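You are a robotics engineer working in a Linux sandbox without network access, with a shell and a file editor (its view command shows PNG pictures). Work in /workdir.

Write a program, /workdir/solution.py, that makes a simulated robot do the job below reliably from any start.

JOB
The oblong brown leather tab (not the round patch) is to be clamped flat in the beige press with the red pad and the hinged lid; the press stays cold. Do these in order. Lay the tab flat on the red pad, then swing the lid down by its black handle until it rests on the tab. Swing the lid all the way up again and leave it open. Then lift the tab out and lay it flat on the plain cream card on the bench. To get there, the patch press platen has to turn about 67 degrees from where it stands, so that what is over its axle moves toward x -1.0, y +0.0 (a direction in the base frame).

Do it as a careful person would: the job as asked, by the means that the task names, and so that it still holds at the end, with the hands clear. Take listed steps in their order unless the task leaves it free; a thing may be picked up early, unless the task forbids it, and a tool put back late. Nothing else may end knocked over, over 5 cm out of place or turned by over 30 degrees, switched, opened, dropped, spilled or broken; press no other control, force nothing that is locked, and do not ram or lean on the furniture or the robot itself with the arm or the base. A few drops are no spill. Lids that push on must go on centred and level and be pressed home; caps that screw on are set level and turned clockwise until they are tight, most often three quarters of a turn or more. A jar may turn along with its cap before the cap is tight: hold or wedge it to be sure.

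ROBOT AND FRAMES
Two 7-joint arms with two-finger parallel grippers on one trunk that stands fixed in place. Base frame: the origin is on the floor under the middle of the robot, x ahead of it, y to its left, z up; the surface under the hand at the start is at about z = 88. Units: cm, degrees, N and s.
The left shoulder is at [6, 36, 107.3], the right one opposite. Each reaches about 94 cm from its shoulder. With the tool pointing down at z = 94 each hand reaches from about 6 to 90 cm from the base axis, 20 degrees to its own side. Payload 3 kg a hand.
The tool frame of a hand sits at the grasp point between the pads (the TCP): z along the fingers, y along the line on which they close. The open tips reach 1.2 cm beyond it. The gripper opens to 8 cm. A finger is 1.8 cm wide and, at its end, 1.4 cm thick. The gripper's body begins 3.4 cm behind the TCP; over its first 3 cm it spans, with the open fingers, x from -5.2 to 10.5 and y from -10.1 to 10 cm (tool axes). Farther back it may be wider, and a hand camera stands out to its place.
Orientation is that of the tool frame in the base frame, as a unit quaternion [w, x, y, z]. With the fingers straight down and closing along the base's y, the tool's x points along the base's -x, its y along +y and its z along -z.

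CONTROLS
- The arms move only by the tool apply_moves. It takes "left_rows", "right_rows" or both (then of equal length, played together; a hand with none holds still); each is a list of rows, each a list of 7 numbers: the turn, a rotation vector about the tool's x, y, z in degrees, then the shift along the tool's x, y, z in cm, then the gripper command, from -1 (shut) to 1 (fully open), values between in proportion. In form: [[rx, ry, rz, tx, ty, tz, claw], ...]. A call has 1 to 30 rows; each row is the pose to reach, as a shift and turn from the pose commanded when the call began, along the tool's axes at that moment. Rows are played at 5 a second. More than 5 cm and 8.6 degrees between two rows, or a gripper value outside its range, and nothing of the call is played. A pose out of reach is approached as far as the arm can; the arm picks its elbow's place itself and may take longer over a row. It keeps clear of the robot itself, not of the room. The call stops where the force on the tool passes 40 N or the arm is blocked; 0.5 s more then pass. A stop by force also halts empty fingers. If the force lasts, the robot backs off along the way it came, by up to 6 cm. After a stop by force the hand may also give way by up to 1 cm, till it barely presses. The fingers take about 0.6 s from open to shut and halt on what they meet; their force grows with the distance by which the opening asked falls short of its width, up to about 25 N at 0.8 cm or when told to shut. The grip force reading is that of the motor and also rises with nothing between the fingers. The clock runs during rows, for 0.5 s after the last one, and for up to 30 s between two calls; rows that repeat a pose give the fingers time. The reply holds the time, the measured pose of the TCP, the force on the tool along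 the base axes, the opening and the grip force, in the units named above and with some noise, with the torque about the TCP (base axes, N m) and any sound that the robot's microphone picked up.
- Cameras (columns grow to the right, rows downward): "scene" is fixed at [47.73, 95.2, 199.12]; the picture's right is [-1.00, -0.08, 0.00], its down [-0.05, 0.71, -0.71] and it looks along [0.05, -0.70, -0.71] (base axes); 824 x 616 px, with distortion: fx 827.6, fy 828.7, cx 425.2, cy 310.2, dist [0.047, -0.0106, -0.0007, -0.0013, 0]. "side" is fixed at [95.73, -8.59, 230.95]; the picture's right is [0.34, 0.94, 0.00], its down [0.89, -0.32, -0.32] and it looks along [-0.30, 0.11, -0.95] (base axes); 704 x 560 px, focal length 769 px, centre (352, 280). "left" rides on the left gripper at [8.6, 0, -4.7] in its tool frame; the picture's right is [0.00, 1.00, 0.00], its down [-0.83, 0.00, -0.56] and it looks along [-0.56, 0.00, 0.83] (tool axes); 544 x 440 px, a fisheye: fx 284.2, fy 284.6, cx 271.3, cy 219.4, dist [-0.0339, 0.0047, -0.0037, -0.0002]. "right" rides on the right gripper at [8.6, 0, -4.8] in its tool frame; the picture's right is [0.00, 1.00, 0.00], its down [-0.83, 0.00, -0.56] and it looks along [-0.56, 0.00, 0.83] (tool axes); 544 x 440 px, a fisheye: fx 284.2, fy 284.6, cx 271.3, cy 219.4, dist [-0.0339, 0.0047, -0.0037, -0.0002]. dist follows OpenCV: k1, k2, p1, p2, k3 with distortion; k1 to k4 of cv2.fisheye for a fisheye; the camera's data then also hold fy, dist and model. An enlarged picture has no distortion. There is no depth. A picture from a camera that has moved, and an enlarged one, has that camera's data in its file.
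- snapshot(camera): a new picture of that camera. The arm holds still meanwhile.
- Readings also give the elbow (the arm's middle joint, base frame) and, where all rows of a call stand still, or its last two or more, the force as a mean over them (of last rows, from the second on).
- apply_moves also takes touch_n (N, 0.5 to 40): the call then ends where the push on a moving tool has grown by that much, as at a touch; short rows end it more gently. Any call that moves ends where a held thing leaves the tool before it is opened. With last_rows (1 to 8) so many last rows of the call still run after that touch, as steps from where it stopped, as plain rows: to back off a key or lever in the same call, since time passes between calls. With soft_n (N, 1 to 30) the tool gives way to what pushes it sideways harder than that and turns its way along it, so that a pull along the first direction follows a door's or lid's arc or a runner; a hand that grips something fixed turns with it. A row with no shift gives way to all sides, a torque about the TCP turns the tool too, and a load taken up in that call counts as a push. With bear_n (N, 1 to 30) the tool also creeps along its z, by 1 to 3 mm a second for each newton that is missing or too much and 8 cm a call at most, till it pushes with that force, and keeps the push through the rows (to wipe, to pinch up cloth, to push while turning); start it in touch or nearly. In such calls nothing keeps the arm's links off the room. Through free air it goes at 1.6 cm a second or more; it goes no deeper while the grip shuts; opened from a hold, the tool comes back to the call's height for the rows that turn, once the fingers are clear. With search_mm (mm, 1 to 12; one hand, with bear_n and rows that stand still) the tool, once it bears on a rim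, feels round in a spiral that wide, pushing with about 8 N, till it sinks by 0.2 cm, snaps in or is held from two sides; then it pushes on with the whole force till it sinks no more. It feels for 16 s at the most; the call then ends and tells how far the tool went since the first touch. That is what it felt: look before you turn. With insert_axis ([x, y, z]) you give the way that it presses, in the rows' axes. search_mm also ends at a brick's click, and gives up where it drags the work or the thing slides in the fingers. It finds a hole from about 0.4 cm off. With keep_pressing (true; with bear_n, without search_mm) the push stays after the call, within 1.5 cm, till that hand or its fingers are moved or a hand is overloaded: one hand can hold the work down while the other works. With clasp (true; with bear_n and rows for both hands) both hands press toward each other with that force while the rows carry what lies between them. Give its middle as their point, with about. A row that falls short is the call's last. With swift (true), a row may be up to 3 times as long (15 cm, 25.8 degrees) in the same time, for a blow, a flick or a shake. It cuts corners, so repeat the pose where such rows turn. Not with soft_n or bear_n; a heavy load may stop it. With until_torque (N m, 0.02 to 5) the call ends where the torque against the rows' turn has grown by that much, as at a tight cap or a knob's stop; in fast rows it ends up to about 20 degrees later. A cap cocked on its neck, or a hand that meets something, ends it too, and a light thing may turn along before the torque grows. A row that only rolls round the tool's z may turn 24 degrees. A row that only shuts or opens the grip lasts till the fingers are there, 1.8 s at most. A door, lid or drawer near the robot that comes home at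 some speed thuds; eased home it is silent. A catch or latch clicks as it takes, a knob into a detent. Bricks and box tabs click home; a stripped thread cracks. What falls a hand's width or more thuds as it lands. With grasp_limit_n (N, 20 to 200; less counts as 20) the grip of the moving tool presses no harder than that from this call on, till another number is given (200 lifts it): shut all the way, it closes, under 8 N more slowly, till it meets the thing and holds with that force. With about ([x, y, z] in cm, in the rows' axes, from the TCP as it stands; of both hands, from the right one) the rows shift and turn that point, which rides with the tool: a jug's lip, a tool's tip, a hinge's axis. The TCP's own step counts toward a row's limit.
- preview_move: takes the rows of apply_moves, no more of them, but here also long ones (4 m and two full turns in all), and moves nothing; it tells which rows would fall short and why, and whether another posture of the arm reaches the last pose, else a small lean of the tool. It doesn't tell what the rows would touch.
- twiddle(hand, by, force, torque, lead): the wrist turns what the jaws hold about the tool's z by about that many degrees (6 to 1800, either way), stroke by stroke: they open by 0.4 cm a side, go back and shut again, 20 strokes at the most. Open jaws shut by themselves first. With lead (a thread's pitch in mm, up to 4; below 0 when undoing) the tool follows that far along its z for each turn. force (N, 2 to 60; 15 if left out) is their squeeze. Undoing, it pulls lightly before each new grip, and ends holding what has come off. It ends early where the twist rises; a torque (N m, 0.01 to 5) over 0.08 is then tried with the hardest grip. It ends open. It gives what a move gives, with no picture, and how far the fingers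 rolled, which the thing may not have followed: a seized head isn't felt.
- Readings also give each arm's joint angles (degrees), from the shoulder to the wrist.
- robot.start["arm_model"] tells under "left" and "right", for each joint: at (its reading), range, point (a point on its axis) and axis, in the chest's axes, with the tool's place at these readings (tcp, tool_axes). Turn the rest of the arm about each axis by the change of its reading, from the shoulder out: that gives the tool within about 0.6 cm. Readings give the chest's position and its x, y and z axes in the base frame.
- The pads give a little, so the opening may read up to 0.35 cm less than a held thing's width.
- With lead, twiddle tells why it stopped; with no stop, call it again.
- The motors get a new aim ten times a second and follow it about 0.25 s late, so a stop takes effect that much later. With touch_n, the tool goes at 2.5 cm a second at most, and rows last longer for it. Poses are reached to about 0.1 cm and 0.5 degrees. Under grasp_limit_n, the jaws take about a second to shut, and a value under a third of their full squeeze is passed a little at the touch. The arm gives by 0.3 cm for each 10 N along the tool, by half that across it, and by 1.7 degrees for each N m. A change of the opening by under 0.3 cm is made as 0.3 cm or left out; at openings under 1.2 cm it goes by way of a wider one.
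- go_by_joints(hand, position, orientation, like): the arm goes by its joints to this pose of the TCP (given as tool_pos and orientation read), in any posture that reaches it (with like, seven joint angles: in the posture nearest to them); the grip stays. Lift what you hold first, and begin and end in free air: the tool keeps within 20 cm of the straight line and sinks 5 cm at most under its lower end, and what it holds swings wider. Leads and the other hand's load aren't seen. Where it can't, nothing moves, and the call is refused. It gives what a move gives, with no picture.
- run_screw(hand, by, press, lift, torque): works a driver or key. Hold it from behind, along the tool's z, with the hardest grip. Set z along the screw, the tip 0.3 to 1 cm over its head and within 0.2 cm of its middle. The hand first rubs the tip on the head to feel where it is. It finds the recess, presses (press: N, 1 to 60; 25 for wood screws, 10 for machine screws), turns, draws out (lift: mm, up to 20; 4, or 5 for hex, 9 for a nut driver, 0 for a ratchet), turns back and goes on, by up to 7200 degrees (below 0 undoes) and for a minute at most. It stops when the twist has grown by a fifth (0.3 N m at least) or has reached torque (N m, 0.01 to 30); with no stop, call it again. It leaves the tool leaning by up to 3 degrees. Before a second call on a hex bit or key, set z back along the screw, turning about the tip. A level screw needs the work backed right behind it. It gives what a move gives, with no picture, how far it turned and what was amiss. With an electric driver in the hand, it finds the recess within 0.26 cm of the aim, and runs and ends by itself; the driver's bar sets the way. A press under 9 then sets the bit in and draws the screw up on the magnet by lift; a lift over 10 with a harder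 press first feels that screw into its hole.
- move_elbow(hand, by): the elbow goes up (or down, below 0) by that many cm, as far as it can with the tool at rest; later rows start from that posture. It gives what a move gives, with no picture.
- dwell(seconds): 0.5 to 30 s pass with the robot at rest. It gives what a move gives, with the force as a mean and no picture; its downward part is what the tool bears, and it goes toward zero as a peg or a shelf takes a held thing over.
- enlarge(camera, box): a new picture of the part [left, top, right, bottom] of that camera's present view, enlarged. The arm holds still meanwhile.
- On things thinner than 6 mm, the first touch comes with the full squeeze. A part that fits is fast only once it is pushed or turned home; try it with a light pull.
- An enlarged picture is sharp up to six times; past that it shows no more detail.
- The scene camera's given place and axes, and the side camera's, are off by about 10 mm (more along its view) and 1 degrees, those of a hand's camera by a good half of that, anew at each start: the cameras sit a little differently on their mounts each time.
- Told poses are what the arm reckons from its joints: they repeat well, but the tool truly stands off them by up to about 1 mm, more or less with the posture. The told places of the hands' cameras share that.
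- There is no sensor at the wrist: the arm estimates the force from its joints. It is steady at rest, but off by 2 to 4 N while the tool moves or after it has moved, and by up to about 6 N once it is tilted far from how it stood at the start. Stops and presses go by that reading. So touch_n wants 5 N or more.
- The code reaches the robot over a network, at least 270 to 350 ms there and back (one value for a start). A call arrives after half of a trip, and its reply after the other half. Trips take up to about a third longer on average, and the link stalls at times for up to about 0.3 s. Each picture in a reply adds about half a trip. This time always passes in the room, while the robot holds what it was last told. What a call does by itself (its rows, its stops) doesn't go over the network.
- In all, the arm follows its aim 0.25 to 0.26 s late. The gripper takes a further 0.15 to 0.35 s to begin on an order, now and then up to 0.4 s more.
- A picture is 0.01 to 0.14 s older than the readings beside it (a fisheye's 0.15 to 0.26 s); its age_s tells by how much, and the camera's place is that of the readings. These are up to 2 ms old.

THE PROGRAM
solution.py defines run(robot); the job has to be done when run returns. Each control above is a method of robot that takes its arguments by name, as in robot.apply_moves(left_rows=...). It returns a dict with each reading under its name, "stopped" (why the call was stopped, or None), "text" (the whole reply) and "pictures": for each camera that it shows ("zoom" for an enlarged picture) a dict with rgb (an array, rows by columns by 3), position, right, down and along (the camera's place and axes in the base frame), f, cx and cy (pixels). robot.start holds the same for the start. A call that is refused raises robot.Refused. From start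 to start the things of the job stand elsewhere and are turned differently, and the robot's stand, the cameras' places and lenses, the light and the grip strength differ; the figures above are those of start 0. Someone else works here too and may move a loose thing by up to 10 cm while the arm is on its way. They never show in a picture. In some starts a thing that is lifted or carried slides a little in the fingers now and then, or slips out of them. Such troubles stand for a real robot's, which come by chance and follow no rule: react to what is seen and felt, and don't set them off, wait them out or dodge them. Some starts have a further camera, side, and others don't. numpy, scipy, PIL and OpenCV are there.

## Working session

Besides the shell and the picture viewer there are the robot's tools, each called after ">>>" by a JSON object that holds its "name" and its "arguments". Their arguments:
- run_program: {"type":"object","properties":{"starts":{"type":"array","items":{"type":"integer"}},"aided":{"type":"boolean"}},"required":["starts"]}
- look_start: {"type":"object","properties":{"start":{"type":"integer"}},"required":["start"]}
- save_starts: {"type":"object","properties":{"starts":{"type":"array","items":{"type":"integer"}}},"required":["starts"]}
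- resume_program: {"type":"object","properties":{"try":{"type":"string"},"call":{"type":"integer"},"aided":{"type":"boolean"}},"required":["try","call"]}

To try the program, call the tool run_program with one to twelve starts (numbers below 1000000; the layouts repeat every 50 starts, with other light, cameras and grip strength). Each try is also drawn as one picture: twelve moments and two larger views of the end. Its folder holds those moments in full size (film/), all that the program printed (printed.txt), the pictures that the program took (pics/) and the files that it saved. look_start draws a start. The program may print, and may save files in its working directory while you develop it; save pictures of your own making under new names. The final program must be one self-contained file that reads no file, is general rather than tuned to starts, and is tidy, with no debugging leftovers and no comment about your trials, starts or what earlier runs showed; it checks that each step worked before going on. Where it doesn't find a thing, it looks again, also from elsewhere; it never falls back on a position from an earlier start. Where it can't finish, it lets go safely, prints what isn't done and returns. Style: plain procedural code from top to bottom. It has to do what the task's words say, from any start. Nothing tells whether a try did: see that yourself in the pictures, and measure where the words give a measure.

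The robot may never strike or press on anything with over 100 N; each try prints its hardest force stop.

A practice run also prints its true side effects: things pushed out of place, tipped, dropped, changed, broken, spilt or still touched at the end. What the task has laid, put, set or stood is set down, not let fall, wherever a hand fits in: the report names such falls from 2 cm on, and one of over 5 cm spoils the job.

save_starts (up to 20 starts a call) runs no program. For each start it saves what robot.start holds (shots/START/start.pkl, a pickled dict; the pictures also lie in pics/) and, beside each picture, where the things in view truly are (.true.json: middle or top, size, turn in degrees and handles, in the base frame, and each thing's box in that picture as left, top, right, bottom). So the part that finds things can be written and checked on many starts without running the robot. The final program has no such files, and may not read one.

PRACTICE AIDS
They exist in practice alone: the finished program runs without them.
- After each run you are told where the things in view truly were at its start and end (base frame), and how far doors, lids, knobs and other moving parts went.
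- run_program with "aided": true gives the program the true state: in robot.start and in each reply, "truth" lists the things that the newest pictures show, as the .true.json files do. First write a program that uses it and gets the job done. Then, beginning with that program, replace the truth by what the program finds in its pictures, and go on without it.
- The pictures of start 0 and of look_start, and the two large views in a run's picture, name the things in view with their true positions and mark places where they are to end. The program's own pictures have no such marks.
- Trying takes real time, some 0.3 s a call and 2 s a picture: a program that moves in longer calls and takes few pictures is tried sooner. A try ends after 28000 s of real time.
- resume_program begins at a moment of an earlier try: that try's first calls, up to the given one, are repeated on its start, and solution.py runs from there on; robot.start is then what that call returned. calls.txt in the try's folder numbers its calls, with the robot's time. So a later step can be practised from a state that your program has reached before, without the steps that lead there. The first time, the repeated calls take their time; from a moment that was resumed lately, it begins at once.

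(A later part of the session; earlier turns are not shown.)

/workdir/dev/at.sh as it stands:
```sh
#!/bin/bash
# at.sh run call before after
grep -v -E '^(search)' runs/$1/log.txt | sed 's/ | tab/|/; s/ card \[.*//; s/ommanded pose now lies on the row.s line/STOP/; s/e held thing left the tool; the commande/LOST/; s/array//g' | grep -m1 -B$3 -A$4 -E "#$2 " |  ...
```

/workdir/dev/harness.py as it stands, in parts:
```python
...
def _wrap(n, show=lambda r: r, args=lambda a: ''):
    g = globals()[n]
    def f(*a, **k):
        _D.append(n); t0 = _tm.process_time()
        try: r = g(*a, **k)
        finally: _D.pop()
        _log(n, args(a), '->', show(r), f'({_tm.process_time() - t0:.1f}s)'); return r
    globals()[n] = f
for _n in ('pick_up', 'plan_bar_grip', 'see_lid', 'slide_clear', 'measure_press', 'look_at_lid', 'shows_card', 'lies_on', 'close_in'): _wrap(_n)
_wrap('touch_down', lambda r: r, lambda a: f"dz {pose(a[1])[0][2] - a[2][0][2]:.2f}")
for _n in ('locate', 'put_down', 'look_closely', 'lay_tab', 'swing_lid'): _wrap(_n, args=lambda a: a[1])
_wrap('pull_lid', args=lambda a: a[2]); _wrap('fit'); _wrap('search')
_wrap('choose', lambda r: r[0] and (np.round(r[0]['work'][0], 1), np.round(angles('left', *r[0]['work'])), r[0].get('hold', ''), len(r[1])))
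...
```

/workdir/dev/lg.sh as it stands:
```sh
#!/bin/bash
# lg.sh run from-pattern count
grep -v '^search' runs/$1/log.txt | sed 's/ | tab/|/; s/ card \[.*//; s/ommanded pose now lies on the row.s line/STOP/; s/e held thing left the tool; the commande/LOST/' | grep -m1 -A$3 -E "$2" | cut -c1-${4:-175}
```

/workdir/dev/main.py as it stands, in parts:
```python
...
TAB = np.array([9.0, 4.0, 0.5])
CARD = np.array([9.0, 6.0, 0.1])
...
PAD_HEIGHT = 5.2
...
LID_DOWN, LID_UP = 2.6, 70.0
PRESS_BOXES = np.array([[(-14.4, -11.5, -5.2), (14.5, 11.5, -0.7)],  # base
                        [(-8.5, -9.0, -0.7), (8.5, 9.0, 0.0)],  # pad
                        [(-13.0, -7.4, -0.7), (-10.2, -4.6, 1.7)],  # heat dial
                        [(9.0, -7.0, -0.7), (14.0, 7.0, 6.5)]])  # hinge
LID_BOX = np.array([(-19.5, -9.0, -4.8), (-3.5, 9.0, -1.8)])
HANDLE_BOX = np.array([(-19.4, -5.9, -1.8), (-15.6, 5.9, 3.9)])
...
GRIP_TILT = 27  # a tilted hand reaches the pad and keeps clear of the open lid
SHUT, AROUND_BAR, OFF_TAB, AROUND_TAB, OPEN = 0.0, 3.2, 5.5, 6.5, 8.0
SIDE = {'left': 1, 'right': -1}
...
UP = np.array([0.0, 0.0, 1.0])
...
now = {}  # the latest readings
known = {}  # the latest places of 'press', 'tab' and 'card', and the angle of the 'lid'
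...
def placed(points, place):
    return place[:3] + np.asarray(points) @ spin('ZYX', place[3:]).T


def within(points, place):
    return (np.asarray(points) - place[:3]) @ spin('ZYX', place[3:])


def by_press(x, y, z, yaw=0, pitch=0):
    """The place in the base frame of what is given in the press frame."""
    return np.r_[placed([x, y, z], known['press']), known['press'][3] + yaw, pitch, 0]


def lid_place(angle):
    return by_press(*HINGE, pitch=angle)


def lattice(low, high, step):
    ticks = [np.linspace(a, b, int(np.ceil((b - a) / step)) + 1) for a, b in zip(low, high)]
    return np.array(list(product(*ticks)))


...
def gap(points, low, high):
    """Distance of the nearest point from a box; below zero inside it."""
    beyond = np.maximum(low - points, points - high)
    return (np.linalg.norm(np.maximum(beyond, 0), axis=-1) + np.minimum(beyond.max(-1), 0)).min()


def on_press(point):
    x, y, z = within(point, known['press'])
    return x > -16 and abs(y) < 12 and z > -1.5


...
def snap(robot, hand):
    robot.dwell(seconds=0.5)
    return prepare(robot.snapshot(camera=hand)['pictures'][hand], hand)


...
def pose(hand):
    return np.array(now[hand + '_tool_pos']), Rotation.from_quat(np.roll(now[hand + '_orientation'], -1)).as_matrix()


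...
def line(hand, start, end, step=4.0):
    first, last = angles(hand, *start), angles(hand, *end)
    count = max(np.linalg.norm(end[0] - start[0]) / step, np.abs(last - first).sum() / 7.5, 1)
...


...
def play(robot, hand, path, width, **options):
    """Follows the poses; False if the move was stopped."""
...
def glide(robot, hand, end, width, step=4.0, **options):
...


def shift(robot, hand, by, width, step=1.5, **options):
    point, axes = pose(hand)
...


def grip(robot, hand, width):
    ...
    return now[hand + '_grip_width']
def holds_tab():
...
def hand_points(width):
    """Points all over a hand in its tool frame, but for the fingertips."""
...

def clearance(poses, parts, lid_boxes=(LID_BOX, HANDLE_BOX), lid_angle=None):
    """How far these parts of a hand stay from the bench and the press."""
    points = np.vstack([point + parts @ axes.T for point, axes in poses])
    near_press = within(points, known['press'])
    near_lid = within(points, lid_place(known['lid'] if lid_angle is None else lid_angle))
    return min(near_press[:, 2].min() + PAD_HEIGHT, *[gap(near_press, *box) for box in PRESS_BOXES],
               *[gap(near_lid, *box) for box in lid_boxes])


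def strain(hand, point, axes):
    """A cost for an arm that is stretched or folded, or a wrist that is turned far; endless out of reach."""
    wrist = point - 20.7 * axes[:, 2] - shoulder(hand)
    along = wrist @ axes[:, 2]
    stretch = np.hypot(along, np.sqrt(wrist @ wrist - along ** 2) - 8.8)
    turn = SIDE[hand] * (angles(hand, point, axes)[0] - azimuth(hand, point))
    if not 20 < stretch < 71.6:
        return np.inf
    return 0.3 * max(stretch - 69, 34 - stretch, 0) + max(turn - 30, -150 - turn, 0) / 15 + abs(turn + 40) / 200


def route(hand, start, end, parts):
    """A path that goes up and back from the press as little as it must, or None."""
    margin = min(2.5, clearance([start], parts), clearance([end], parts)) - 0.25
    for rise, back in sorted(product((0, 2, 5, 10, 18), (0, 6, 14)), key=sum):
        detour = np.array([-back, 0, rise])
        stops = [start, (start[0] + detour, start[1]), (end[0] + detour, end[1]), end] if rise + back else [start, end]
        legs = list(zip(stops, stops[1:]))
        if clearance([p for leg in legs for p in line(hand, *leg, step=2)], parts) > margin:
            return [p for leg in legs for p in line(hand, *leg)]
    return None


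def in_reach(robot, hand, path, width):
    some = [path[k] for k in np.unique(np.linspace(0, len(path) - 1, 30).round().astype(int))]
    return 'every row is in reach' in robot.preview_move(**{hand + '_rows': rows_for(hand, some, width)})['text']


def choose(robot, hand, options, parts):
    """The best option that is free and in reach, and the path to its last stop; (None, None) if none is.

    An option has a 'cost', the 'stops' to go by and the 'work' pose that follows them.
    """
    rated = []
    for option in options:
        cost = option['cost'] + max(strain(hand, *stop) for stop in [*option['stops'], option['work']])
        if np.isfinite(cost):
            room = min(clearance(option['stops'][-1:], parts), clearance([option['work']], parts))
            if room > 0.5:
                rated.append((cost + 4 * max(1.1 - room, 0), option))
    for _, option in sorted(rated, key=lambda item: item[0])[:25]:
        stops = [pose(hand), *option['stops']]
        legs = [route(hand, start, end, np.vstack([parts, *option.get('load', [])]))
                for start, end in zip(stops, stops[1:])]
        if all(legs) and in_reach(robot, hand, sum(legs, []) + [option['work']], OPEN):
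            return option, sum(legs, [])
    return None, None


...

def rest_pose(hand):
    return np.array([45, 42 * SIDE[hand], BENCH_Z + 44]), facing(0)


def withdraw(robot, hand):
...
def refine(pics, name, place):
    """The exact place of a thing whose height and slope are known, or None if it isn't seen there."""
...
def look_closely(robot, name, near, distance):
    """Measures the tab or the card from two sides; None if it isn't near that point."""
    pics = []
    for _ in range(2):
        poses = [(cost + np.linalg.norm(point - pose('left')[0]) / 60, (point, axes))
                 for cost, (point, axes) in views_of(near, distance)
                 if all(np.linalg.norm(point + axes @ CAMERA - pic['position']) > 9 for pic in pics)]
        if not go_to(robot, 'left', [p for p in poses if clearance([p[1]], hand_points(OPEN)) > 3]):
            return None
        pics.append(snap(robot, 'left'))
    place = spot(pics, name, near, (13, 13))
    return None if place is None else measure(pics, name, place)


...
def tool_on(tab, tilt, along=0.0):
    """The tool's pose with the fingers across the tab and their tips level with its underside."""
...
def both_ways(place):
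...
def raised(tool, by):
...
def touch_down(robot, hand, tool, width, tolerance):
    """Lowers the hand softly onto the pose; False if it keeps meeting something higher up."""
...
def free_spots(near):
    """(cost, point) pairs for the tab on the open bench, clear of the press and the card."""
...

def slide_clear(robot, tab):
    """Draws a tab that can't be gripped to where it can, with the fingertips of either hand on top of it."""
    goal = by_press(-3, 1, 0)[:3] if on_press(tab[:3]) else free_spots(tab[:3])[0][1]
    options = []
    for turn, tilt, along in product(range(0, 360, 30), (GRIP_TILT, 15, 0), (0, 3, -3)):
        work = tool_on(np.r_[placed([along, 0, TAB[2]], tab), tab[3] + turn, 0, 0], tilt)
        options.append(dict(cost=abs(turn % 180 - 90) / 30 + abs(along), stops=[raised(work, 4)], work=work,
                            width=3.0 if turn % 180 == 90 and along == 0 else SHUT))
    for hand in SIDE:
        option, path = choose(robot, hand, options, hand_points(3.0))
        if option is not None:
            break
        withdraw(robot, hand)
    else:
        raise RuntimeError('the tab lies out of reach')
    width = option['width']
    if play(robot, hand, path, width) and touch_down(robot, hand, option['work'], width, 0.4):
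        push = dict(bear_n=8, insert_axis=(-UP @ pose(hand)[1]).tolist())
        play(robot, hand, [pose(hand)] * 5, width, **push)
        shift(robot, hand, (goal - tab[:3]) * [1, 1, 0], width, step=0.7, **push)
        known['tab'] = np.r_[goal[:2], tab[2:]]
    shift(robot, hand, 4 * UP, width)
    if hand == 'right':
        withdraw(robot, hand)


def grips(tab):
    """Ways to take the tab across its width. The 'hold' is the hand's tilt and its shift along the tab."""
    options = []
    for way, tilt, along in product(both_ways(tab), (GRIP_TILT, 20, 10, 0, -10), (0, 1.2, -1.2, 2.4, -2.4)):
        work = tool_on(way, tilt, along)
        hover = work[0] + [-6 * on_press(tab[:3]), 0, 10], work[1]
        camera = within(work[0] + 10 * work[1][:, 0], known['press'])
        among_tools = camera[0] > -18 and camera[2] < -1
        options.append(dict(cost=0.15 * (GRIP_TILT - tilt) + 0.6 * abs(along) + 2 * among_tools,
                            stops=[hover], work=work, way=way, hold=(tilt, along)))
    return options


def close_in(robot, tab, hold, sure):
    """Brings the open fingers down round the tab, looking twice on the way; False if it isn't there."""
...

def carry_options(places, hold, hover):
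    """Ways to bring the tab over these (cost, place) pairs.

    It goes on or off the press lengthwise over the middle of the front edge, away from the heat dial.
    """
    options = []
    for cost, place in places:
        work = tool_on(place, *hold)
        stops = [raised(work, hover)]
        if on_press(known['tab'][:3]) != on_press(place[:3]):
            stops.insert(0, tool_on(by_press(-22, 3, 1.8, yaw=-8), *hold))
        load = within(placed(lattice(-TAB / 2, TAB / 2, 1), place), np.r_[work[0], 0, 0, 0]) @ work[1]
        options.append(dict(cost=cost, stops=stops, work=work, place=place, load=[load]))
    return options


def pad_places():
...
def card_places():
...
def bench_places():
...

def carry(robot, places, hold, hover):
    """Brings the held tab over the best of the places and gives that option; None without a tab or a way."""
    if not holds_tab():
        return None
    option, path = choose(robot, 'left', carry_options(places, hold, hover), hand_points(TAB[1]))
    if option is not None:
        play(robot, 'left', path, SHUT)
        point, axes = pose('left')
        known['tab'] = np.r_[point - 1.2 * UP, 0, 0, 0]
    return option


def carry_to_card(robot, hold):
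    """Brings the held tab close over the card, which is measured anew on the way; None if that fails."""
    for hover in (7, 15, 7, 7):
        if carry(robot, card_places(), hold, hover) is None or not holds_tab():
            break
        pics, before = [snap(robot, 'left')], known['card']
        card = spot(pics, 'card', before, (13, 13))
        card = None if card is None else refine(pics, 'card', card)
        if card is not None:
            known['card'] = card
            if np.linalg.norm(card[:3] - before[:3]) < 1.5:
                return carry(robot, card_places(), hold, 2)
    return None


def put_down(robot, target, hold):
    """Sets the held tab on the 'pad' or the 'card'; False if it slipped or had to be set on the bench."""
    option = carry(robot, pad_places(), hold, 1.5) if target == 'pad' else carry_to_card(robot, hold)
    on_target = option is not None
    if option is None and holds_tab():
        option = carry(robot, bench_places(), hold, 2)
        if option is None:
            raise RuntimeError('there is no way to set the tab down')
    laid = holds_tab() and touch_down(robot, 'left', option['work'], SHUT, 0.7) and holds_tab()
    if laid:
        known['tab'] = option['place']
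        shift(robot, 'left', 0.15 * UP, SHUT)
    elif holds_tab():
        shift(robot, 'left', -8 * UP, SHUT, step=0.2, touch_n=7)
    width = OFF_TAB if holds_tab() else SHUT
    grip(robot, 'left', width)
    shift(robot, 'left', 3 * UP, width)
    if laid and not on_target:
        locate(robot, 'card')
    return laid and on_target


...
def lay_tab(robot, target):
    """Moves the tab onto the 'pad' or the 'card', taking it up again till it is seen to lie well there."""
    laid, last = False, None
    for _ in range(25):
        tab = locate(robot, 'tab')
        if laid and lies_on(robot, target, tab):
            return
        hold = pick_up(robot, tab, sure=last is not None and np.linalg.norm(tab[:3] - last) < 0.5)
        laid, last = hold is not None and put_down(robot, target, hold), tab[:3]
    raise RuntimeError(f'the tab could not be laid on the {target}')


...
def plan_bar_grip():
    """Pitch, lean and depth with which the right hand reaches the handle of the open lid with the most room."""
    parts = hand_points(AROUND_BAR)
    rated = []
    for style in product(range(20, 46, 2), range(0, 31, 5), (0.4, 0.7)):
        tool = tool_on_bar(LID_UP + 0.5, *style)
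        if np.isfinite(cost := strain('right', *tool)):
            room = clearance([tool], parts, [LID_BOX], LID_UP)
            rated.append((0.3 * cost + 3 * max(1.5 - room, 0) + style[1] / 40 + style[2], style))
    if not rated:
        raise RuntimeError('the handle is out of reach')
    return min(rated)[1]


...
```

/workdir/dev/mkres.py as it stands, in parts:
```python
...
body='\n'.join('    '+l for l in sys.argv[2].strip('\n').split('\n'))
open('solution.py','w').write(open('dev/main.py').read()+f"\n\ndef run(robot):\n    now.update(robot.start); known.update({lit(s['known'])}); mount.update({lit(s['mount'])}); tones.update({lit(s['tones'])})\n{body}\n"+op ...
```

View /workdir/pics/m.png

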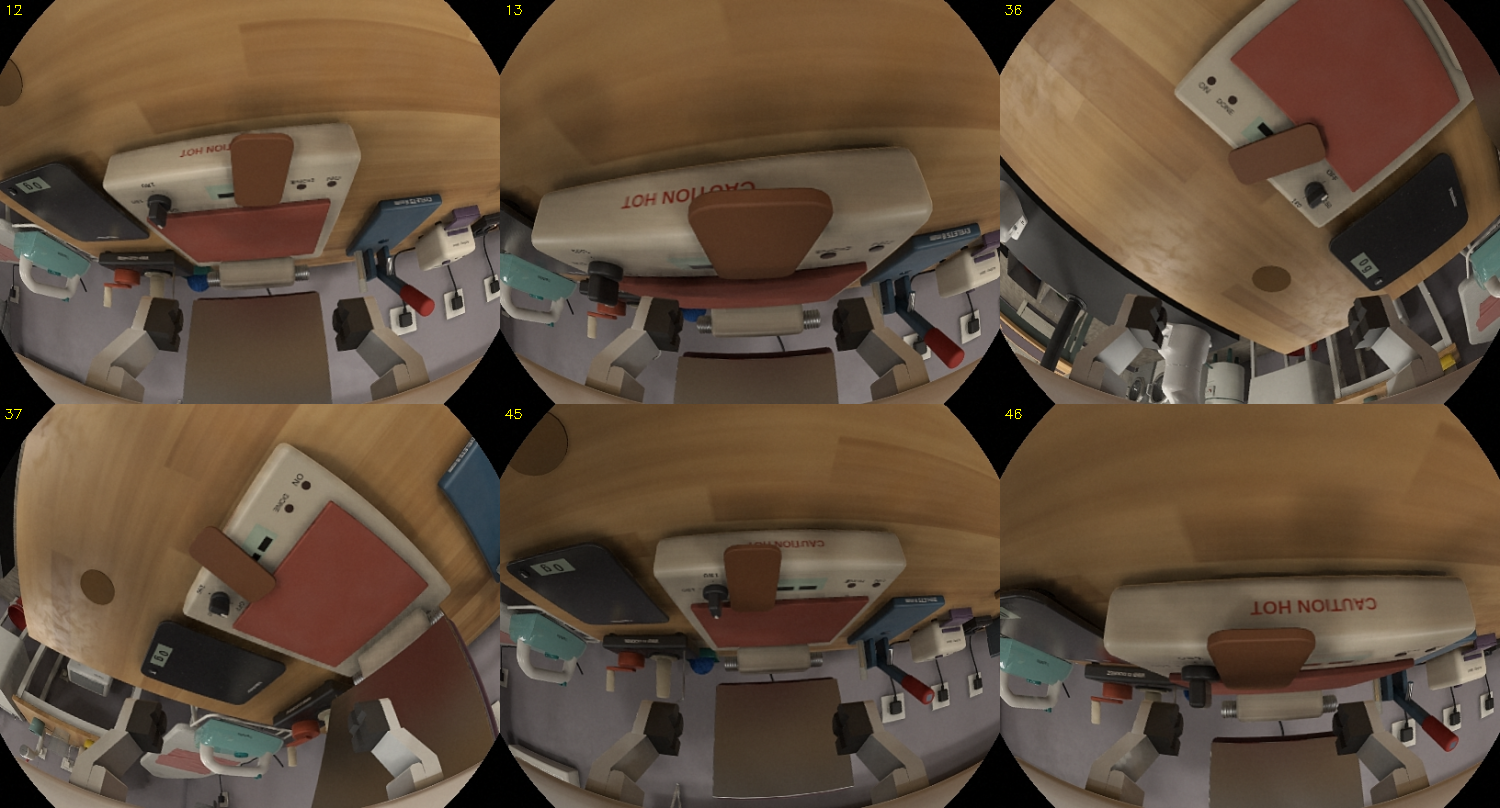

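```bash
cd /workdir && cp dev/main.py dev/main_v1.py && python3 - <<'E'
s=open('dev/main.py').read()
def rep(old,new,n=1):
    global s
    assert s.count(old)==n,(s.count(old),old)
    s=s.replace(old,new)
def between(a,b,new):
    global s
    i=s.index(a);j=s.index(b,i);s=s[:i]+new+s[j:]

between('def clearance(','def strain(','''def fingertips(width):
    tip = lattice((-0.9, width / 2, 0.4), (0.9, width / 2 + 1.4, 1.1), 0.9)
    return np.vstack([tip, tip * [1, -1, 1]])


def clearance(tool, parts, lid_boxes=(LID_BOX, HANDLE_BOX), lid_angle=None):
    """How far these parts of a hand in this pose stay from the bench and the press."""
    points = tool[0] + parts @ tool[1].T
    near_press = within(points, known['press'])
    near_lid = within(points, lid_place(known['lid'] if lid_angle is None else lid_angle))
    return min(near_press[:, 2].min() + PAD_HEIGHT, *[gap(near_press, *box) for box in PRESS_BOXES],
               *[gap(near_lid, *box) for box in lid_boxes])


''')
between('def route(','def in_reach(','''def route(hand, start, end, parts):
    """A path that goes up and back from the press as little as it must to keep its distance, or None."""
    least = min(2.5, clearance(start, parts), clearance(end, parts)) - 0.25
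    best_cost, best = np.inf, None
    for rise, back in sorted(product((0, 2, 5, 10, 18), (0, 6, 14)), key=sum):
        if rise + back > best_cost:
            break
        detour = np.array([-back, 0, rise])
        stops = [start, (start[0] + detour, start[1]), (end[0] + detour, end[1]), end] if rise + back else [start, end]
        legs = list(zip(stops, stops[1:]))
        room = np.array([clearance(tool, parts) for leg in legs for tool in line(hand, *leg, step=1.5)])
        cost = rise + back + 10 * np.maximum(1.3 - room, 0).sum()
        if room.min() > least and cost < best_cost:
            best_cost, best = cost, [tool for leg in legs for tool in line(hand, *leg)]
    return best


''')
between('def choose(','def rest_pose(','''def choose(robot, hand, options, width):
    """The best option that is free and in reach, and the path to its last stop; (None, None) if none is.

    An option has a 'cost', the 'stops' to go by, the 'work' pose that follows them and perhaps a 'load'.
    """
    parts, tips = hand_points(width), fingertips(width)
    rated = []
    for option in options:
        cost = option['cost'] + max(strain(hand, *stop) for stop in [*option['stops'], option['work']])
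        if np.isfinite(cost):
            room = min(clearance(option['stops'][-1], parts), clearance(option['work'], parts))
            if room > 0.5:
                rated.append((cost + 4 * max(1.1 - room, 0), option))
    for _, option in sorted(rated, key=lambda item: item[0])[:25]:
        stops = [pose(hand), *option['stops']]
        legs = [route(hand, start, end, np.vstack([parts, tips, *option.get('load', [])]))
                for start, end in zip(stops, stops[1:])]
        if all(legs) and in_reach(robot, hand, sum(legs, []) + [option['work']], width):
            return option, sum(legs, [])
    return None, None


def go_to(robot, hand, poses, width=OPEN):
    """Takes the empty hand to the easiest of these (cost, pose) pairs; False if it didn't get there."""
    option, path = choose(robot, hand, [dict(cost=c, stops=[p], work=p) for c, p in poses], width)
    return option is not None and play(robot, hand, path, width)


''')
rep("""    pics = []
    for _ in range(2):
        poses = [""","""    pics, parts = [], hand_points(OPEN)
    for _ in range(2):
        poses = [""")
rep("[p for p in poses if clearance([p[1]], hand_points(OPEN)) > 3]","[p for p in poses if clearance(p[1], parts) > 3]")
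rep("room = clearance([tool], parts, [LID_BOX], LID_UP)","room = clearance(tool, parts, [LID_BOX], LID_UP)")
between('def slide_clear(','def carry_options(','''def slide_clear(robot, tab):
    """Draws a tab that can't be gripped to where it can, with the fingertips of either hand on top of it."""
    goal = by_press(-3, 1, 0)[:3] if on_press(tab[:3]) else free_spots(tab[:3])[0][1]
    drag, parts = (goal - tab[:3]) * [1, 1, 0], hand_points(APART)
    options = []
    for turn, tilt, along in product(range(0, 360, 30), (GRIP_TILT, 15, 0), (0, 3, -3)):
        point, axes = work = tool_on(np.r_[placed([along, 0, TAB[2]], tab), tab[3] + turn, 0, 0], tilt)
        if min(clearance((point + share * drag, axes), parts) for share in np.linspace(0, 1, 8)) > 0.5:
            options.append(dict(cost=abs(turn % 180 - 90) / 30 + abs(along), stops=[raised(work, 3)], work=work,
                                width=APART if turn % 180 == 90 and along == 0 else SHUT))
    for hand in SIDE:
        option, path = choose(robot, hand, options, APART)
        if option is not None:
            break
        withdraw(robot, hand)
    else:
        raise RuntimeError('the tab lies out of reach')
    width = option['width']
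    if play(robot, hand, path, width) and touch_down(robot, hand, option['work'], width, 0.4):
        push = dict(bear_n=8, insert_axis=(-UP @ pose(hand)[1]).tolist())
        play(robot, hand, [pose(hand)] * 5, width, **push)
        shift(robot, hand, drag, width, step=0.7, **push)
        known['tab'] = np.r_[tab[:3] + drag, tab[3:]]
    shift(robot, hand, 3 * UP, width)
    if hand == 'right':
        withdraw(robot, hand)


def grips(tab, tried):
    """Ways to take the tab across its width. The 'hold' is the hand's tilt and its shift along the tab."""
    parts, tips = hand_points(AROUND_TAB), fingertips(AROUND_TAB)
    options = []
    for way, tilt, along in product(both_ways(tab), (GRIP_TILT, 20, 10, 0, -10), (0, 1.2, -1.2, 2.4, -2.4)):
        work = tool_on(way, tilt, along)
        hover = work[0] + [-6 * on_press(tab[:3]), 0, 10], work[1]
        camera = within(work[0] + 10 * work[1][:, 0], known['press'])
        among_tools = camera[0] > -18 and camera[2] < -1
        failures = sum(np.linalg.norm(work[0] - point) < 0.7 for point in tried)
        if clearance(work, tips) > -0.45 and clearance(raised(work, 2.5), parts) > 0.3:
            options.append(dict(cost=0.15 * (GRIP_TILT - tilt) + 0.6 * abs(along) + 2 * among_tools + 2 * failures,
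                                stops=[hover], work=work, way=way, hold=(tilt, along)))
    return options


def close_in(robot, tab, hold, sure):
    """Brings the open hand just over the tab, looking twice. Gives the pose to grip in, or None if it has moved."""
    for _ in range(2):
        seen = refine([snap(robot, 'left')], 'tab', tab)
        if seen is not None and np.linalg.norm(seen[:3] - tab[:3]) < 0.8:
            tab = seen
        elif not sure:
            return None
        if not glide(robot, 'left', raised(tool_on(tab, *hold), 2.5), AROUND_TAB, step=2):
            return None
    return tool_on(tab, *hold)


def pick_up(robot, tab, tried):
    """Takes the tab and gives the hold; else gives None and adds the grip's point to those tried in vain."""
    again = sum(np.linalg.norm(tab[:3] - point) < 3 for point in tried)
    option, path = choose(robot, 'left', grips(tab, tried), AROUND_TAB) if again < 5 else (None, None)
    if option is None:
        slide_clear(robot, tab)
        tried.clear()
        return None
    tried.append(option['work'][0])
    work = play(robot, 'left', path, AROUND_TAB) and close_in(robot, option['way'], option['hold'], again > 1)
    if not work:
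        return None
    if touch_down(robot, 'left', work, AROUND_TAB, 0.4):
        if gap(within(work[0] + fingertips(AROUND_TAB) @ work[1].T, known['card']), -CARD / 2, CARD / 2) < 1.5:
            shift(robot, 'left', 0.2 * UP, AROUND_TAB)  # the jaws must pass over the card
        grip(robot, 'left', SHUT)
        if holds_tab():
            shift(robot, 'left', 1.5 * UP, SHUT)
            tried.clear()
            return option['hold']
        grip(robot, 'left', AROUND_TAB)
    shift(robot, 'left', 2 * UP, AROUND_TAB)
    return None


''')
between('def carry(','def carry_to_card(','''def carry(robot, places, hold, hover):
    """Brings the held tab over the best of the places and gives that option; None if it didn't get there."""
    if not holds_tab():
        return None
    option, path = choose(robot, 'left', carry_options(places, hold, hover), TAB[1])
    if option is None:
        return None
    arrived = play(robot, 'left', path, SHUT) and holds_tab()
    known['tab'] = np.r_[pose('left')[0] - 1.2 * UP, 0, 0, 0]
    return option if arrived else None


''')
rep("if carry(robot, card_places(), hold, hover) is None or not holds_tab():","if carry(robot, card_places(), hold, hover) is None:")
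rep("""        option = carry(robot, bench_places(), hold, 2)
        if option is None:
            raise RuntimeError('there is no way to set the tab down')
    laid = holds_tab() and touch_down(""","""        option = carry(robot, bench_places(), hold, 2)
    if option is None and holds_tab():
        raise RuntimeError('there is no way to set the tab down')
    laid = option is not None and touch_down(""")
rep("laid, last = False, None","laid, tried = False, []")
rep("""        hold = pick_up(robot, tab, sure=last is not None and np.linalg.norm(tab[:3] - last) < 0.5)
        laid, last = hold is not None and put_down(robot, target, hold), tab[:3]
""","""        hold = pick_up(robot, tab, tried)
        laid = hold is not None and put_down(robot, target, hold)
""")
rep("SHUT, AROUND_BAR, OFF_TAB, AROUND_TAB, OPEN = 0.0, 3.2, 5.5, 6.5, 8.0","SHUT, APART, AROUND_BAR, OFF_TAB, AROUND_TAB, OPEN = 0.0, 3.0, 3.2, 5.5, 6.5, 8.0")
open('dev/main.py','w').write(s)
h=open('dev/harness.py').read()
h=h.replace("'lies_on', 'close_in'):","'lies_on'):").replace("_wrap('pull_lid',","_wrap('close_in', lambda r: r is not None); _wrap('pull_lid',")
open('dev/harness.py','w').write(h)
E
cat > dev/t_scan.py <<'E'
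import sys;sys.path.insert(0,'dev')
import numpy as np, main as M
from main import *
from multiprocessing import Pool
class Stop(Exception):pass
def setpose(h,p,a):
    now[h+'_tool_pos']=p;now[h+'_orientation']=np.roll(Rotation.from_matrix(a).as_quat(),1)
M.in_reach=lambda *a:True
M.withdraw=lambda *a:None
def f(a):
    px,py,x,y,z,yaw,pitch=a
    known.update(press=np.array([px,py,93.2,0,0,0.]),lid=70,card=np.array([50,40,88.05,0,0,0.]))
    tab=known['tab']=by_press(x,y,z,yaw,pitch)
    for h in SIDE:setpose(h,*rest_pose(h))
    o,path=choose(None,'left',grips(tab,[]),AROUND_TAB)
    if o:
        setpose('left',*raised(o['work'],1.5))
        for ch,pl,hv in(('G',pad_places(),1.5),('b',bench_places(),2)):
            o2,path=choose(None,'left',carry_options(pl,o['hold'],hv),4.0)
            if o2:
                if z>-2:
                    P=np.vstack([hand_points(4),fingertips(4),*o2['load']]);path=[pose('left')]+path
                    d=min(gap(within(p+P@a.T,known['press']),*PRESS_BOXES[2]) for leg in zip(path,path[1:]) for p,a in line('left',*leg,step=.7))
                    d0=gap(within(path[0][0]+P@path[0][1].T,known['press']),*PRESS_BOXES[2])
                    if d<min(d0-.1,.5):return 'D'
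                return ch
        return '!'
    def pl(robot,hand,*a):raise Stop(hand[0])
    M.play=pl
    try:slide_clear(None,tab)
    except Stop as e:return str(e)
    except RuntimeError:return '#'
if __name__=='__main__':
  with Pool() as P:
    for px,py in((77,2.1),(77,-17.9),(82,-12.9)):
        print(px,py,'  yaw -50, -20, 0, 50; columns y=+7..-7')
        for x,z,pitch in((2,.25,0),(0,.25,0),(-2,.25,0),(-7,.25,0),(-10.5,0,-7),(-12.5,-.25,-7),(-13.6,-.45,0),(-18.5,-2.7,-30),(-20,-4.95,0)):
            print(f'{x:5}',' '.join(''.join(P.map(f,[(px,py,x,y,z,yaw,pitch) for y in(7,4.5,2,0,-2.5,-4.5,-7)])) for yaw in(-50,-20,0,50)))
E
time python3 dev/t_scan.py
```

```text
77 2.1   yaw -50, -20, 0, 50; columns y=+7..-7
    2 GGlllll GGGGGGG GGGGGGG llll#rr
    0 GGGllll GGGGGGG GGGGGGG llllGGl
   -2 GGGllll GGGGGGG GGGGGGG llllGGG
   -7 GGGGGGG GGGGGGG GGGGGGG bbbbbbb
-10.5 GGGGGGG GGGGlGG GGGGGGG GGGGGGG
-12.5 GGGGGGG GGGGGGG GGGGGGG GGGGGGG
-13.6 GGGGGGG GGGGGGG GGGGGGG GGGGGGG
-18.5 GGGbbGG GGGGGGG GGGGGGG GlllGGG
  -20 GGlllll GGGGGGG GGGGGGG lllllGG
77 -17.9   yaw -50, -20, 0, 50; columns y=+7..-7
    2 GGllrrr GGGGrrr GGlrrrr lrrr#rr
    0 GGGllrr GGGGlrr GGGllrr llrrrrr
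   -2 GGGlllr GGGGGGr GGGGllr llllrrr
   -7 GGGGGlG GGGGGGG GGGGGGl bllllll
-10.5 GGGGGGG GGGGlbG GGGbbbG GGGlllr
-12.5 GGGGGGG GGGGGGG GGGGGGG bbbbl##
-13.6 GGGGGGG GGGGGGG GGGGGGG GGGGl##
-18.5 bbbbbbb GGGGGGG GGGGGGG blllbll
  -20 GGlllll GGGGGGG GGGGGGG lllllll
82 -12.9   yaw -50, -20, 0, 50; columns y=+7..-7
    2 GGlrrrr GGlrrrr Gllrrrr lrrr#rr
    0 GGGlrrr GGGGrrr GGGlrrr llrrrrr
   -2 GGGllrr GGGGGlr GGGGlrr llllrrr
   -7 GGGGGlr GGGbbbG GGGGGGr Glllllr
-10.5 GGGGGGG GGGGlbG GGGbbbG GGllllr
-12.5 GGGGGGG GGGGGGG GGGGGGG bbbbl##
-13.6 GGGGGGG GGGGGGG GGGGGGG GGbbl##
-18.5 bbbbbbb GGGGGbb GGGGGbb blllbbl
  -20 GGlllll GGGGGGG GGGGGGG lllllGl
real	2m18.027s
user	4m2.596s
sys	0m0.209s
```

```bash
cd /workdir && python3 dev/mkres.py 016_start14 '
hold = (27, 0)
for x, y, yaw in ((-10, -0.5, -25), (-13.5, 3, -8), (-11, -1.5, -5), (-15.6, 3, -45), (-16.5, 0, 30)):
    for _ in range(4):
        if not holds_tab(): hold = pick_up(robot, locate(robot, "tab"), [])
    known["tab"][2] = 94; known["tab"][:2] = known["press"][:2]
    o = carry(robot, [(0, by_press(x, y, 1.3, yaw))], hold, 0.5)
    _log("DROP", x, y, yaw, o is not None)
    if o is None: continue
    grip(robot, "left", AROUND_TAB); shift(robot, "left", 3 * UP, AROUND_TAB)
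    try: lay_tab(robot, "pad")
    except RuntimeError as e: print(x, y, yaw, e); break
    print(x, y, yaw, "ok", now["t"])
withdraw(robot, "left")
' 12
```

```text
(no output)
```

>>> {"name": "resume_program", "arguments": {"try": "016_start14", "call": 62, "aided": true}}

```text
start 14: the program ran to its end; ended at 747 s after 460 calls; force stops 0; side effects: none; picture: runs/019_start14/film.png
truly, at the start (base frame, cm): leather tab middle [50.1, 14.8, 88.2], turned -37.0 degrees; patch press pad top [82.0, -2.8, 93.2], turned -90.0 degrees; patch press platen middle [86.9, -2.8, 107.8], turned to 69.6 degrees (shut 0.0, open 70.0); laundry card middle [60.4, 43.8, 88.0], turned -135.0 degrees
truly, at the end (base frame, cm): leather tab middle [80.6, -2.8, 93.4], turned -19.0 degrees; patch press pad top [82.0, -2.8, 93.2], turned -90.0 degrees; patch press platen middle [86.7, -2.8, 107.6], turned to 68.4 degrees (shut 0.0, open 70.0); laundry card middle [60.4, 43.8, 88.0], turned -135.0 degrees
truly, parts that move: patch press platen turns from 0 (shut) to 70 (open) degrees: 69.6 at the start, 68.4 to 69.6 on the way, 68.4 at the end; patch press heat dial turns from 0 (shut) to 180 (open) degrees: 0 at the start, 0 to 0 on the way, 0 at the end; kitchen scale tare button slides from 0 (shut) to 2 (open) mm: -0 at the start, -0 to -0 on the way, -0 at the end; eyelet press lever turns from 0 (shut) to 28 (open) degrees: -0 at the start, -0 to -0 on the way, -0 at the end; yarn winder turning plate turns from 0 (shut) to 360 (open) degrees: -0 at the start, -0 to -0 on the way, -0 at the end; label printer print button slides from 0 (shut) to 3 (open) mm: -0 at the start, -0 to -0 on the way, -0 at the end; yarn winder crank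 turns from 0 (shut) to 360 (open) degrees: -0 at the start, -0 to -0 on the way, -0 at the end
-10 -0.5 -25 ok 165.0
-13.5 3 -8 ok 322.1
-11 -1.5 -5 ok 523.9
-15.6 3 -45 ok 647.0
-16.5 0 30 ok 740.4
t 746.4 picks 16 pulls 0 slides 1 lost 0 unseen 1
```

```bash
cd /workdir && python3 dev/audit.py 019; grep -E 'DROP|^locate' runs/019_start14/log.txt | sed 's/locate tab ->//' | cut -c1-60 | tr '\n' ';' | tr -s ' '; echo; dev/lg.sh 019_start14 'DROP -11' 140 150 | grep -v -E '^choose|snap|^fit|^look' | sed 's/ q \[[^]]*\]//; s/array//g; s/ lid.*//' | sed -n '6,62p'
```

```text
019_start14 Fl18 Fr0 pv pickNONE@15 pick(27,-1.2) pad+ pick(27,0) TD0.95@106 pickNONE@107 TD0.83@133 pickNONE@134 pick(27,-2.4) pad+ pickNONE@184 pick(27,-1.2) UNSEEN@217 TD0.75@249 pickNONE@250 F18@268 le0.83@268 TD2.07@277 pickNONE@278 pick(27,-2.4) pad+ F9@336 pick(27,0) F18@355 SLIDE@358 pickNONE@358 pick(27,0) pad+ pick(27,0) pick(27,-2.4) pad+
DROP -10 -0.5 -25 True; [ 70.11 -3.5 95.39 158.48 -7.35 -15.38] (0.6s); [ 69.17 -5.62 92.85 173.13 7.09 -3.04] (0.6s); [ 80.29 -2.87 93.47 161.01 -0. -0. ] (0.6s); [ 80.33 -2.84 93.47 161.11 -0. -0. ] (0.5s);DROP -13.5 3 -8 True; [ 68.66 0.09 92.48 172.64 2.27 -2.82] (0.6s); [ 68.63 0.1 92.53 172.84 1.67 -2.4 ] (0.6s); [ 68.61 0.11 92.53 172.72 1.89 -1.84] (0.6s); [ 79.78 -2.55 93.47 160.86 -0. -0. ] (0.5s); [ 79.8 -2.56 93.47 160.61 -0. 0. ] (0.5s); [ 83.75 -7.43 93.47 160.93 -0. -0. ] (0.5s);DROP -11 -1.5 -5 True; [69.37 -5.65 92.78 -0.25 -7.23 1.89] (2.1s); [69.31 -5.53 92.91 -0.19 -7.51 2.31] (0.6s); [69.15 -5.53 92.87 -0.19 -7.69 1.67] (0.6s); [ 80.07 -2.69 93.47 160.94 -0. -0. ] (0.5s); [ 80.08 -2.71 93.47 161.04 -0. -0. ] (0.5s);DROP -15.6 3 -45 True; [ 62.95 -1.6 88.27 114.58 -0. -0. ] (0.7s); [ 56.17 -2.81 88.27 114.16 -0. -0. ] (0.7s); [ 80.66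 -2.9 93.47 160.19 -0. -0. ] (0.5s); [ 80.68 -2.93 93.47 160.16 -0. -0. ] (0.5s);DROP -16.5 0 30 True; [62.75 -2.17 88.27 38.14 -0. -0. ] (0.7s); [ 80.56 -2.84 93.47 160.92 -0. -0. ] (0.5s);
   #221 t389.2 l n15  [57.44, 7.04, 125.73] e0.08 F [1.3, 1.9, 0.4] w 7.99 | [69.4, -5.5, 93.0] y0.0 t7
   #225 t394.2 l n5  [68.6, -2.24, 113.56] e0.08 F [-0.3, 2.0, 0.9] w 7.99 | [69.4, -5.5, 93.0] y0.0 t7
   #229 t398.7 l n7  [66.41, -3.68, 113.47] e0.04 F [-0.1, 4.4, 0.3] w 7.99 | [69.4, -5.5, 93.0] y0.0 t7
locate tab -> [69.37 -5.65 92.78 -0.25 -7.23  1.89] (2.1s)
   #233 t403.8 l n9  [60.86, -5.6, 103.55] e0.11 F [-2.3, 2.6, 1.4] w 6.49 | [69.4, -5.5, 93.0] y0.0 t7
   #236 t407.5 l n5  [67.02, -5.75, 96.21] e0.12 F [-1.9, 3.4, 1.3] w 6.49 | [69.4, -5.5, 93.0] y0.0 t7
   #239 t410.4 l n1  [67.41, -5.48, 96.06] e0.10 F [-0.8, 2.8, 0.1] w 6.49 | [69.4, -5.5, 93.0] y0.0 t7
close_in  -> True (0.1s)
   #240 t411.7 l n2  [67.49, -5.57, 94.49] e0.05 F [-1.2, 1.3, 0.5] w 6.49 | [69.4, -5.5, 93.0] y0.0 t7
   #242 t415.3 l n12 T [67.47, -5.55, 94.12] e0.80 F [-1.2, 2.9, 1.9] w 6.46 STOP| [69.4, -5.5, 93.0] y0.0 t7
   #243 t416.3 l n1  [67.49, -5.56, 94.46] e0.05 F [0.0, 1.4, 0.1] w 6.49 | [69.4, -5.5, 93.0] y0.0 t7
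   #245 t419.8 l n12 T [67.48, -5.55, 94.08] e0.76 F [-0.7, 2.3, 2.1] w 6.49 STOP| [69.4, -5.5, 93.0] y0.0 t7
   #246 t420.8 l n1  [67.5, -5.53, 94.42] e0.05 F [-0.5, 2.6, 1.4] w 6.49 | [69.4, -5.5, 93.0] y0.0 t7
   #248 t424.2 l n11 T [67.46, -5.5, 94.11] e0.79 F [-1.2, 2.3, 1.5] w 6.49 STOP| [69.4, -5.5, 93.0] y0.0 t7
   #249 t425.3 l n1  [67.5, -5.53, 94.37] e0.06 F [-0.2, 3.8, 0.6] w 6.49 | [69.3, -5.5, 93.0] y0.0 t7
touch_down dz 0.75 -> False (0.0s)
   #250 t426.5 l n2  [67.52, -5.5, 96.39] e0.04 F [-0.1, 2.5, 0.8] w 6.49 | [69.3, -5.5, 93.0] y0.0 t7
pick_up  -> None (0.2s)
   #252 t432.4 l n23  [67.68, -5.99, 106.4] e0.11 F [0.7, 2.5, -0.3] w 7.99 | [69.3, -5.5, 93.0] y0.0 t7
   #253 t434.5 l n5  [67.81, -5.99, 108.65] e0.06 F [-0.7, 2.2, -1.3] w 7.99 | [69.3, -5.5, 93.0] y0.0 t7
   #257 t440.5 l n14  [69.13, -4.49, 108.69] e0.06 F [0.8, 2.2, 2.2] w 7.99 | [69.3, -5.5, 93.0] y0.0 t7
locate tab -> [69.31 -5.53 92.91 -0.19 -7.51  2.31] (0.6s)
   #261 t446.9 l n15  [61.98, -5.43, 103.89] e0.14 F [-1.3, 2.1, 0.0] w 6.49 | [69.3, -5.5, 93.0] y0.0 t7
   #264 t450.7 l n5  [67.88, -5.77, 96.37] e0.09 F [-2.2, 3.0, 1.1] w 6.49 | [69.3, -5.5, 93.0] y0.0 t7
   #267 t453.6 l n1  [68.23, -5.81, 96.4] e0.07 F [-2.9, 2.9, 0.6] w 6.49 | [69.3, -5.5, 93.0] y0.0 t7
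close_in  -> True (0.1s)
   #268 t454.9 l n2  [68.16, -5.68, 95.63] e0.83 F [-5.2, 4.1, 16.5] w 6.43 | [69.3, -5.5, 93.0] y0.0 t7
   #270 t458.0 l n21 T [68.19, -5.66, 95.61] e2.01 F [-2.7, 2.9, 4.1] w 6.46 STOP| [69.3, -5.5, 93.0] y0.0 t7
   #271 t459.1 l n1  [68.17, -5.73, 95.81] e0.12 F [-0.1, 1.2, 1.2] w 6.49 | [69.3, -5.5, 93.0] y0.0 t7
   #273 t462.4 l n23 T [68.13, -5.75, 95.6] e2.00 F [-0.7, 3.7, 1.7] w 6.46 STOP| [69.3, -5.5, 93.0] y0.0 t7
   #274 t463.4 l n1  [68.18, -5.68, 95.93] e0.09 F [-0.9, 2.9, 0.9] w 6.49 | [69.2, -5.5, 93.0] y0.0 t7
   #276 t467.0 l n23 T [68.15, -5.75, 95.62] e1.92 F [-1.6, 1.4, 2.7] w 6.46 STOP| [69.2, -5.5, 93.0] y0.0 t7
   #277 t468.1 l n1  [68.22, -5.79, 95.97] e0.09 F [-1.8, 1.7, 1.4] w 6.49 | [69.2, -5.5, 92.9] y0.0 t7
touch_down dz 2.07 -> False (0.0s)
   #278 t469.5 l n2  [68.17, -5.76, 97.94] e0.07 F [-0.8, 2.0, -0.3] w 6.49 | [69.2, -5.5, 92.9] y0.0 t7
pick_up  -> None (0.2s)
   #280 t475.4 l n23  [67.89, -5.85, 106.75] e0.11 F [-0.1, 2.8, -1.5] w 7.99 | [69.2, -5.5, 92.9] y0.0 t7
   #281 t477.4 l n5  [67.71, -5.83, 108.8] e0.07 F [1.0, 3.2, 1.0] w 7.99 | [69.2, -5.5, 92.9] y0.0 t7
   #285 t483.4 l n14  [69.09, -4.38, 108.71] e0.08 F [0.4, 0.7, 1.1] w 7.99 | [69.2, -5.5, 92.9] y0.0 t7
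locate tab -> [69.15 -5.53 92.87 -0.19 -7.69  1.67] (0.6s)
   #289 t489.7 l n15  [60.61, -5.52, 103.79] e0.10 F [-0.9, 2.4, 2.1] w 6.49 | [69.2, -5.5, 92.9] y0.0 t7
   #292 t493.7 l n5  [66.6, -5.67, 96.07] e0.12 F [-2.1, 2.7, 0.4] w 6.49 | [69.2, -5.5, 92.9] y0.0 t7
   #295 t496.5 l n1  [66.96, -5.68, 96.25] e0.11 F [-3.0, 1.6, 0.4] w 6.49 | [69.2, -5.5, 92.9] y0.0 t7
close_in  -> True (0.1s)
   #296 t497.8 l n2  [67.1, -5.57, 94.57] e0.09 F [-0.7, 1.3, 1.4] w 6.49 | [69.2, -5.5, 92.9] y0.0 t7
   #298 t502.2 l n12 T [67.02, -5.7, 93.8] e0.41 F [0.4, 1.8, 1.5] w 6.49 STOP| [69.2, -5.5, 92.9] y0.0 t7
touch_down dz 0.11 -> True (0.0s)
   #299 t504.4 l n2  [67.06, -5.58, 93.8] e0.13 F [-0.1, 2.3, 2.3] w 3.91 | [69.2, -5.5, 93.0] y0.0 t7
   #300 t505.6 l n1  [67.03, -5.65, 95.29] e0.08 F [-0.1, 2.2, -0.9] w 3.91 | [69.1, -5.6, 94.5] y0.0 t7
pick_up  -> (27, -2.4) (0.2s)
   #302 t508.6 l n8  [78.34, -2.09, 96.18] e0.08 F [-1.3, 2.0, 1.0] w 3.91 | [80.2, -2.7, 95.0] y-19.0 t2
   #303 t509.7 l n1  [78.36, -2.05, 95.38] e0.15 F [-0.8, 2.6, 1.6] w 3.91 | [80.2, -2.7, 94.3] y-19.0 t2
   #305 t514.0 l n11 T [78.29, -2.0, 94.74] e0.42 F [0.8, -0.4, 2.8] w 3.91 STOP| [80.2, -2.6, 93.6] y-19.0 t2
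touch_down dz 0.12 -> True (0.0s)
   #306 t515.1 l n1  [78.29, -2.03, 94.83] e0.07 F [0.2, -0.5, 1.1] w 3.91 | [80.2, -2.6, 93.7] y-19.0 t2
   #307 t516.6 l n2  [78.28, -2.03, 94.84] e0.01 F [0.2, -0.5, 1.3] w 5.51 | [80.1, -2.6, 93.4] y-19.0 t0
   #308 t517.8 l n2  [78.24, -2.04, 97.87] e0.05 F [0.0, 2.6, 1.7] w 5.51 | [80.1, -2.6, 93.4] y-19.0 t0
```

```bash
cd /workdir && python3 - <<'E'
s=open('dev/main.py').read()
def rep(old,new,n=1):
    global s
    assert s.count(old)==n,(s.count(old),old)
    s=s.replace(old,new)
def between(a,b,new):
    global s
    i=s.index(a);j=s.index(b,i);s=s[:i]+new+s[j:]
rep("if clearance(work, tips) > -0.45 and","if clearance(raised(work, 1), tips) > 0.5 and")
rep("[(-13.0, -7.4, -0.7), (-10.2, -4.6, 1.7)],  # heat dial","[(-13.3, -7.7, -0.7), (-9.9, -4.3, 1.9)],  # heat dial")
between('def close_in(','def pick_up(','''def still_there(robot, tab):
    """The tab's place in a new picture, or None if it isn't where it was."""
    seen = refine([snap(robot, 'left')], 'tab', tab)
    return seen if seen is not None and np.linalg.norm(seen[:3] - tab[:3]) < 1 else None


def close_in(robot, tab, hold, sure):
    """Brings the open hand just over the tab. Gives the pose to grip in, or None if the tab has moved."""
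    seen = still_there(robot, tab)
    if seen is None and not sure:
        return None
    tab = tab if seen is None else seen
    work = tool_on(tab, *hold)
    arrived = glide(robot, 'left', raised(work, 2.5), AROUND_TAB, step=2)
    return work if arrived and (sure or still_there(robot, tab) is not None) else None


''')
open('dev/main.py','w').write(s)
E
dev/at.sh 019_start14 355 9 5 | sed 's/ q \[[^]]*\]//'; dev/at.sh 019_start14 336 5 1 | sed 's/ q \[[^]]*\]//'; dev/at.sh 019_start14 15 8 1 | sed 's/ q \[[^]]*\]//'
```

```text
fit  -> (([1.  , 0.95]), ([ 62.9 ,  -1.65,  88.04, 114.44,  -0.24,  -0.12])) (0.0s)
fit  -> (([1.  , 0.95]), ([ 62.95,  -1.6 ,  88.27, 114.58,  -0.  ,  -0.  ])) (0.0s)
look_closely tab -> [ 62.95  -1.6   88.27 114.58  -0.    -0.  ] (0.7s)
locate tab -> [ 62.95  -1.6   88.27 114.58  -0.    -0.  ] (0.7s)
choose  -> None (0.0s)
choose  -> (([62.9, -1.6, 89.9]), ([-5., 27., -0.]), '', 26) (0.1s)
   #351 t578.8 l n23  [63.14, -1.35, 94.95] e0.12 F [0.4, 2.3, 2.5] w 0.0 | [62.9, -1.6, 88.2] y-66.0 t0 lid 68.5
   #352 t580.2 l n3  [62.86, -1.57, 93.0] e0.12 F [-1.0, 3.3, 1.5] w 0.0 | [62.9, -1.6, 88.2] y-66.0 t0 lid 68.5
   #353 t581.6 l n2  [62.96, -1.67, 90.74] e0.11 F [0.1, 1.8, 2.2] w 0.0 | [62.9, -1.6, 88.2] y-66.0 t0 lid 68.5
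   #355 t586.2 l n12 T [62.95, -1.62, 90.04] e0.42 F [-7.5, 7.4, 15.2] w 0.0 STOP| [62.9, -1.6, 88.2] y-66.0 t0 lid 68.5
touch_down dz 0.12 -> True (0.0s)
   #356 t588.0 l n5  [62.93, -1.64, 90.03] e0.03 F [-0.7, 3.1, 7.2] w 0.0 | [62.9, -1.6, 88.2] y-66.0 t0 lid 68.5
   #357 t591.1 l n11  [56.14, -2.85, 90.02] e0.11 F [2.1, 4.2, 7.6] w 0.0 | [56.3, -2.9, 88.2] y-66.0 t0 lid 68.5
   #358 t593.0 l n2  [56.14, -2.9, 92.79] e0.24 F [-1.0, 2.9, 0.0] w 0.0 | [56.2, -2.9, 88.2] y-66.0 t0 lid 68.5
slide_clear  -> None (0.6s)
   #332 t545.8 l n1  [79.97, -2.77, 97.09] e0.06 F [-1.6, 3.1, 0.4] w 6.49 | [80.1, -2.6, 93.4] y-19.0 t0 lid 68.5
close_in  -> True (0.1s)
   #333 t547.1 l n2  [80.0, -2.76, 95.51] e0.02 F [-0.5, 2.4, 3.1] w 6.49 | [80.1, -2.6, 93.4] y-19.0 t0 lid 68.5
   #335 t551.6 l n12 T [80.03, -2.68, 94.72] e0.40 F [-1.0, 2.2, 7.3] w 6.49 | [80.1, -2.6, 93.4] y-19.0 t0 lid 68.5
touch_down dz 0.10 -> True (0.0s)
   #336 t553.8 l n2  [80.03, -2.67, 94.72] e0.01 F [-1.8, 3.5, 8.2] w 3.88 | [80.1, -2.7, 93.5] y-19.0 t0 lid 68.5
   #337 t555.0 l n1  [80.02, -2.68, 95.81] e0.41 F [1.0, 1.2, 0.7] w 3.88 | [80.1, -2.7, 94.5] y-19.0 t0 lid 68.5
   preview: left hand would fall short: row 10, 11, 12, 13, 14, 15, 16, 17, 18, 19, 20 (row 10: the arm is stretched; short by 0.2 cm and 7.0 degrees; another postur
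choose  -> (([ 71.2,   0.5, 116.2]), ([-76.,   8.,   0.]), '', 7) (0.1s)
   #11 t105.7 l n7  [71.08, 0.58, 116.26] e0.10 F [-0.3, 1.3, -0.4] w 7.96 | [70.4, -4.5, 93.1] y-17.0 t7 lid 69.5
   #13 snap 1
fit  -> (([0.63, 0.82]), ([ 70.11,  -3.5 ,  95.39, 158.48,  -7.35, -15.38])) (0.1s)
look_closely tab -> [ 70.11  -3.5   95.39 158.48  -7.35 -15.38] (0.6s)
locate tab -> [ 70.11  -3.5   95.39 158.48  -7.35 -15.38] (0.6s)
choose  -> (([69. , -3.4, 96.6]), ([-29.,  19.,  16.]), (27, -1.2), 10) (0.0s)
   #15 t111.0 l n10  [63.07, -3.36, 106.74] e0.11 F [0.3, 0.8, 0.0] w 6.46 | [69.6, -5.2, 93.0] y-11.0 t7 lid 69.4
   #17 snap 2
```

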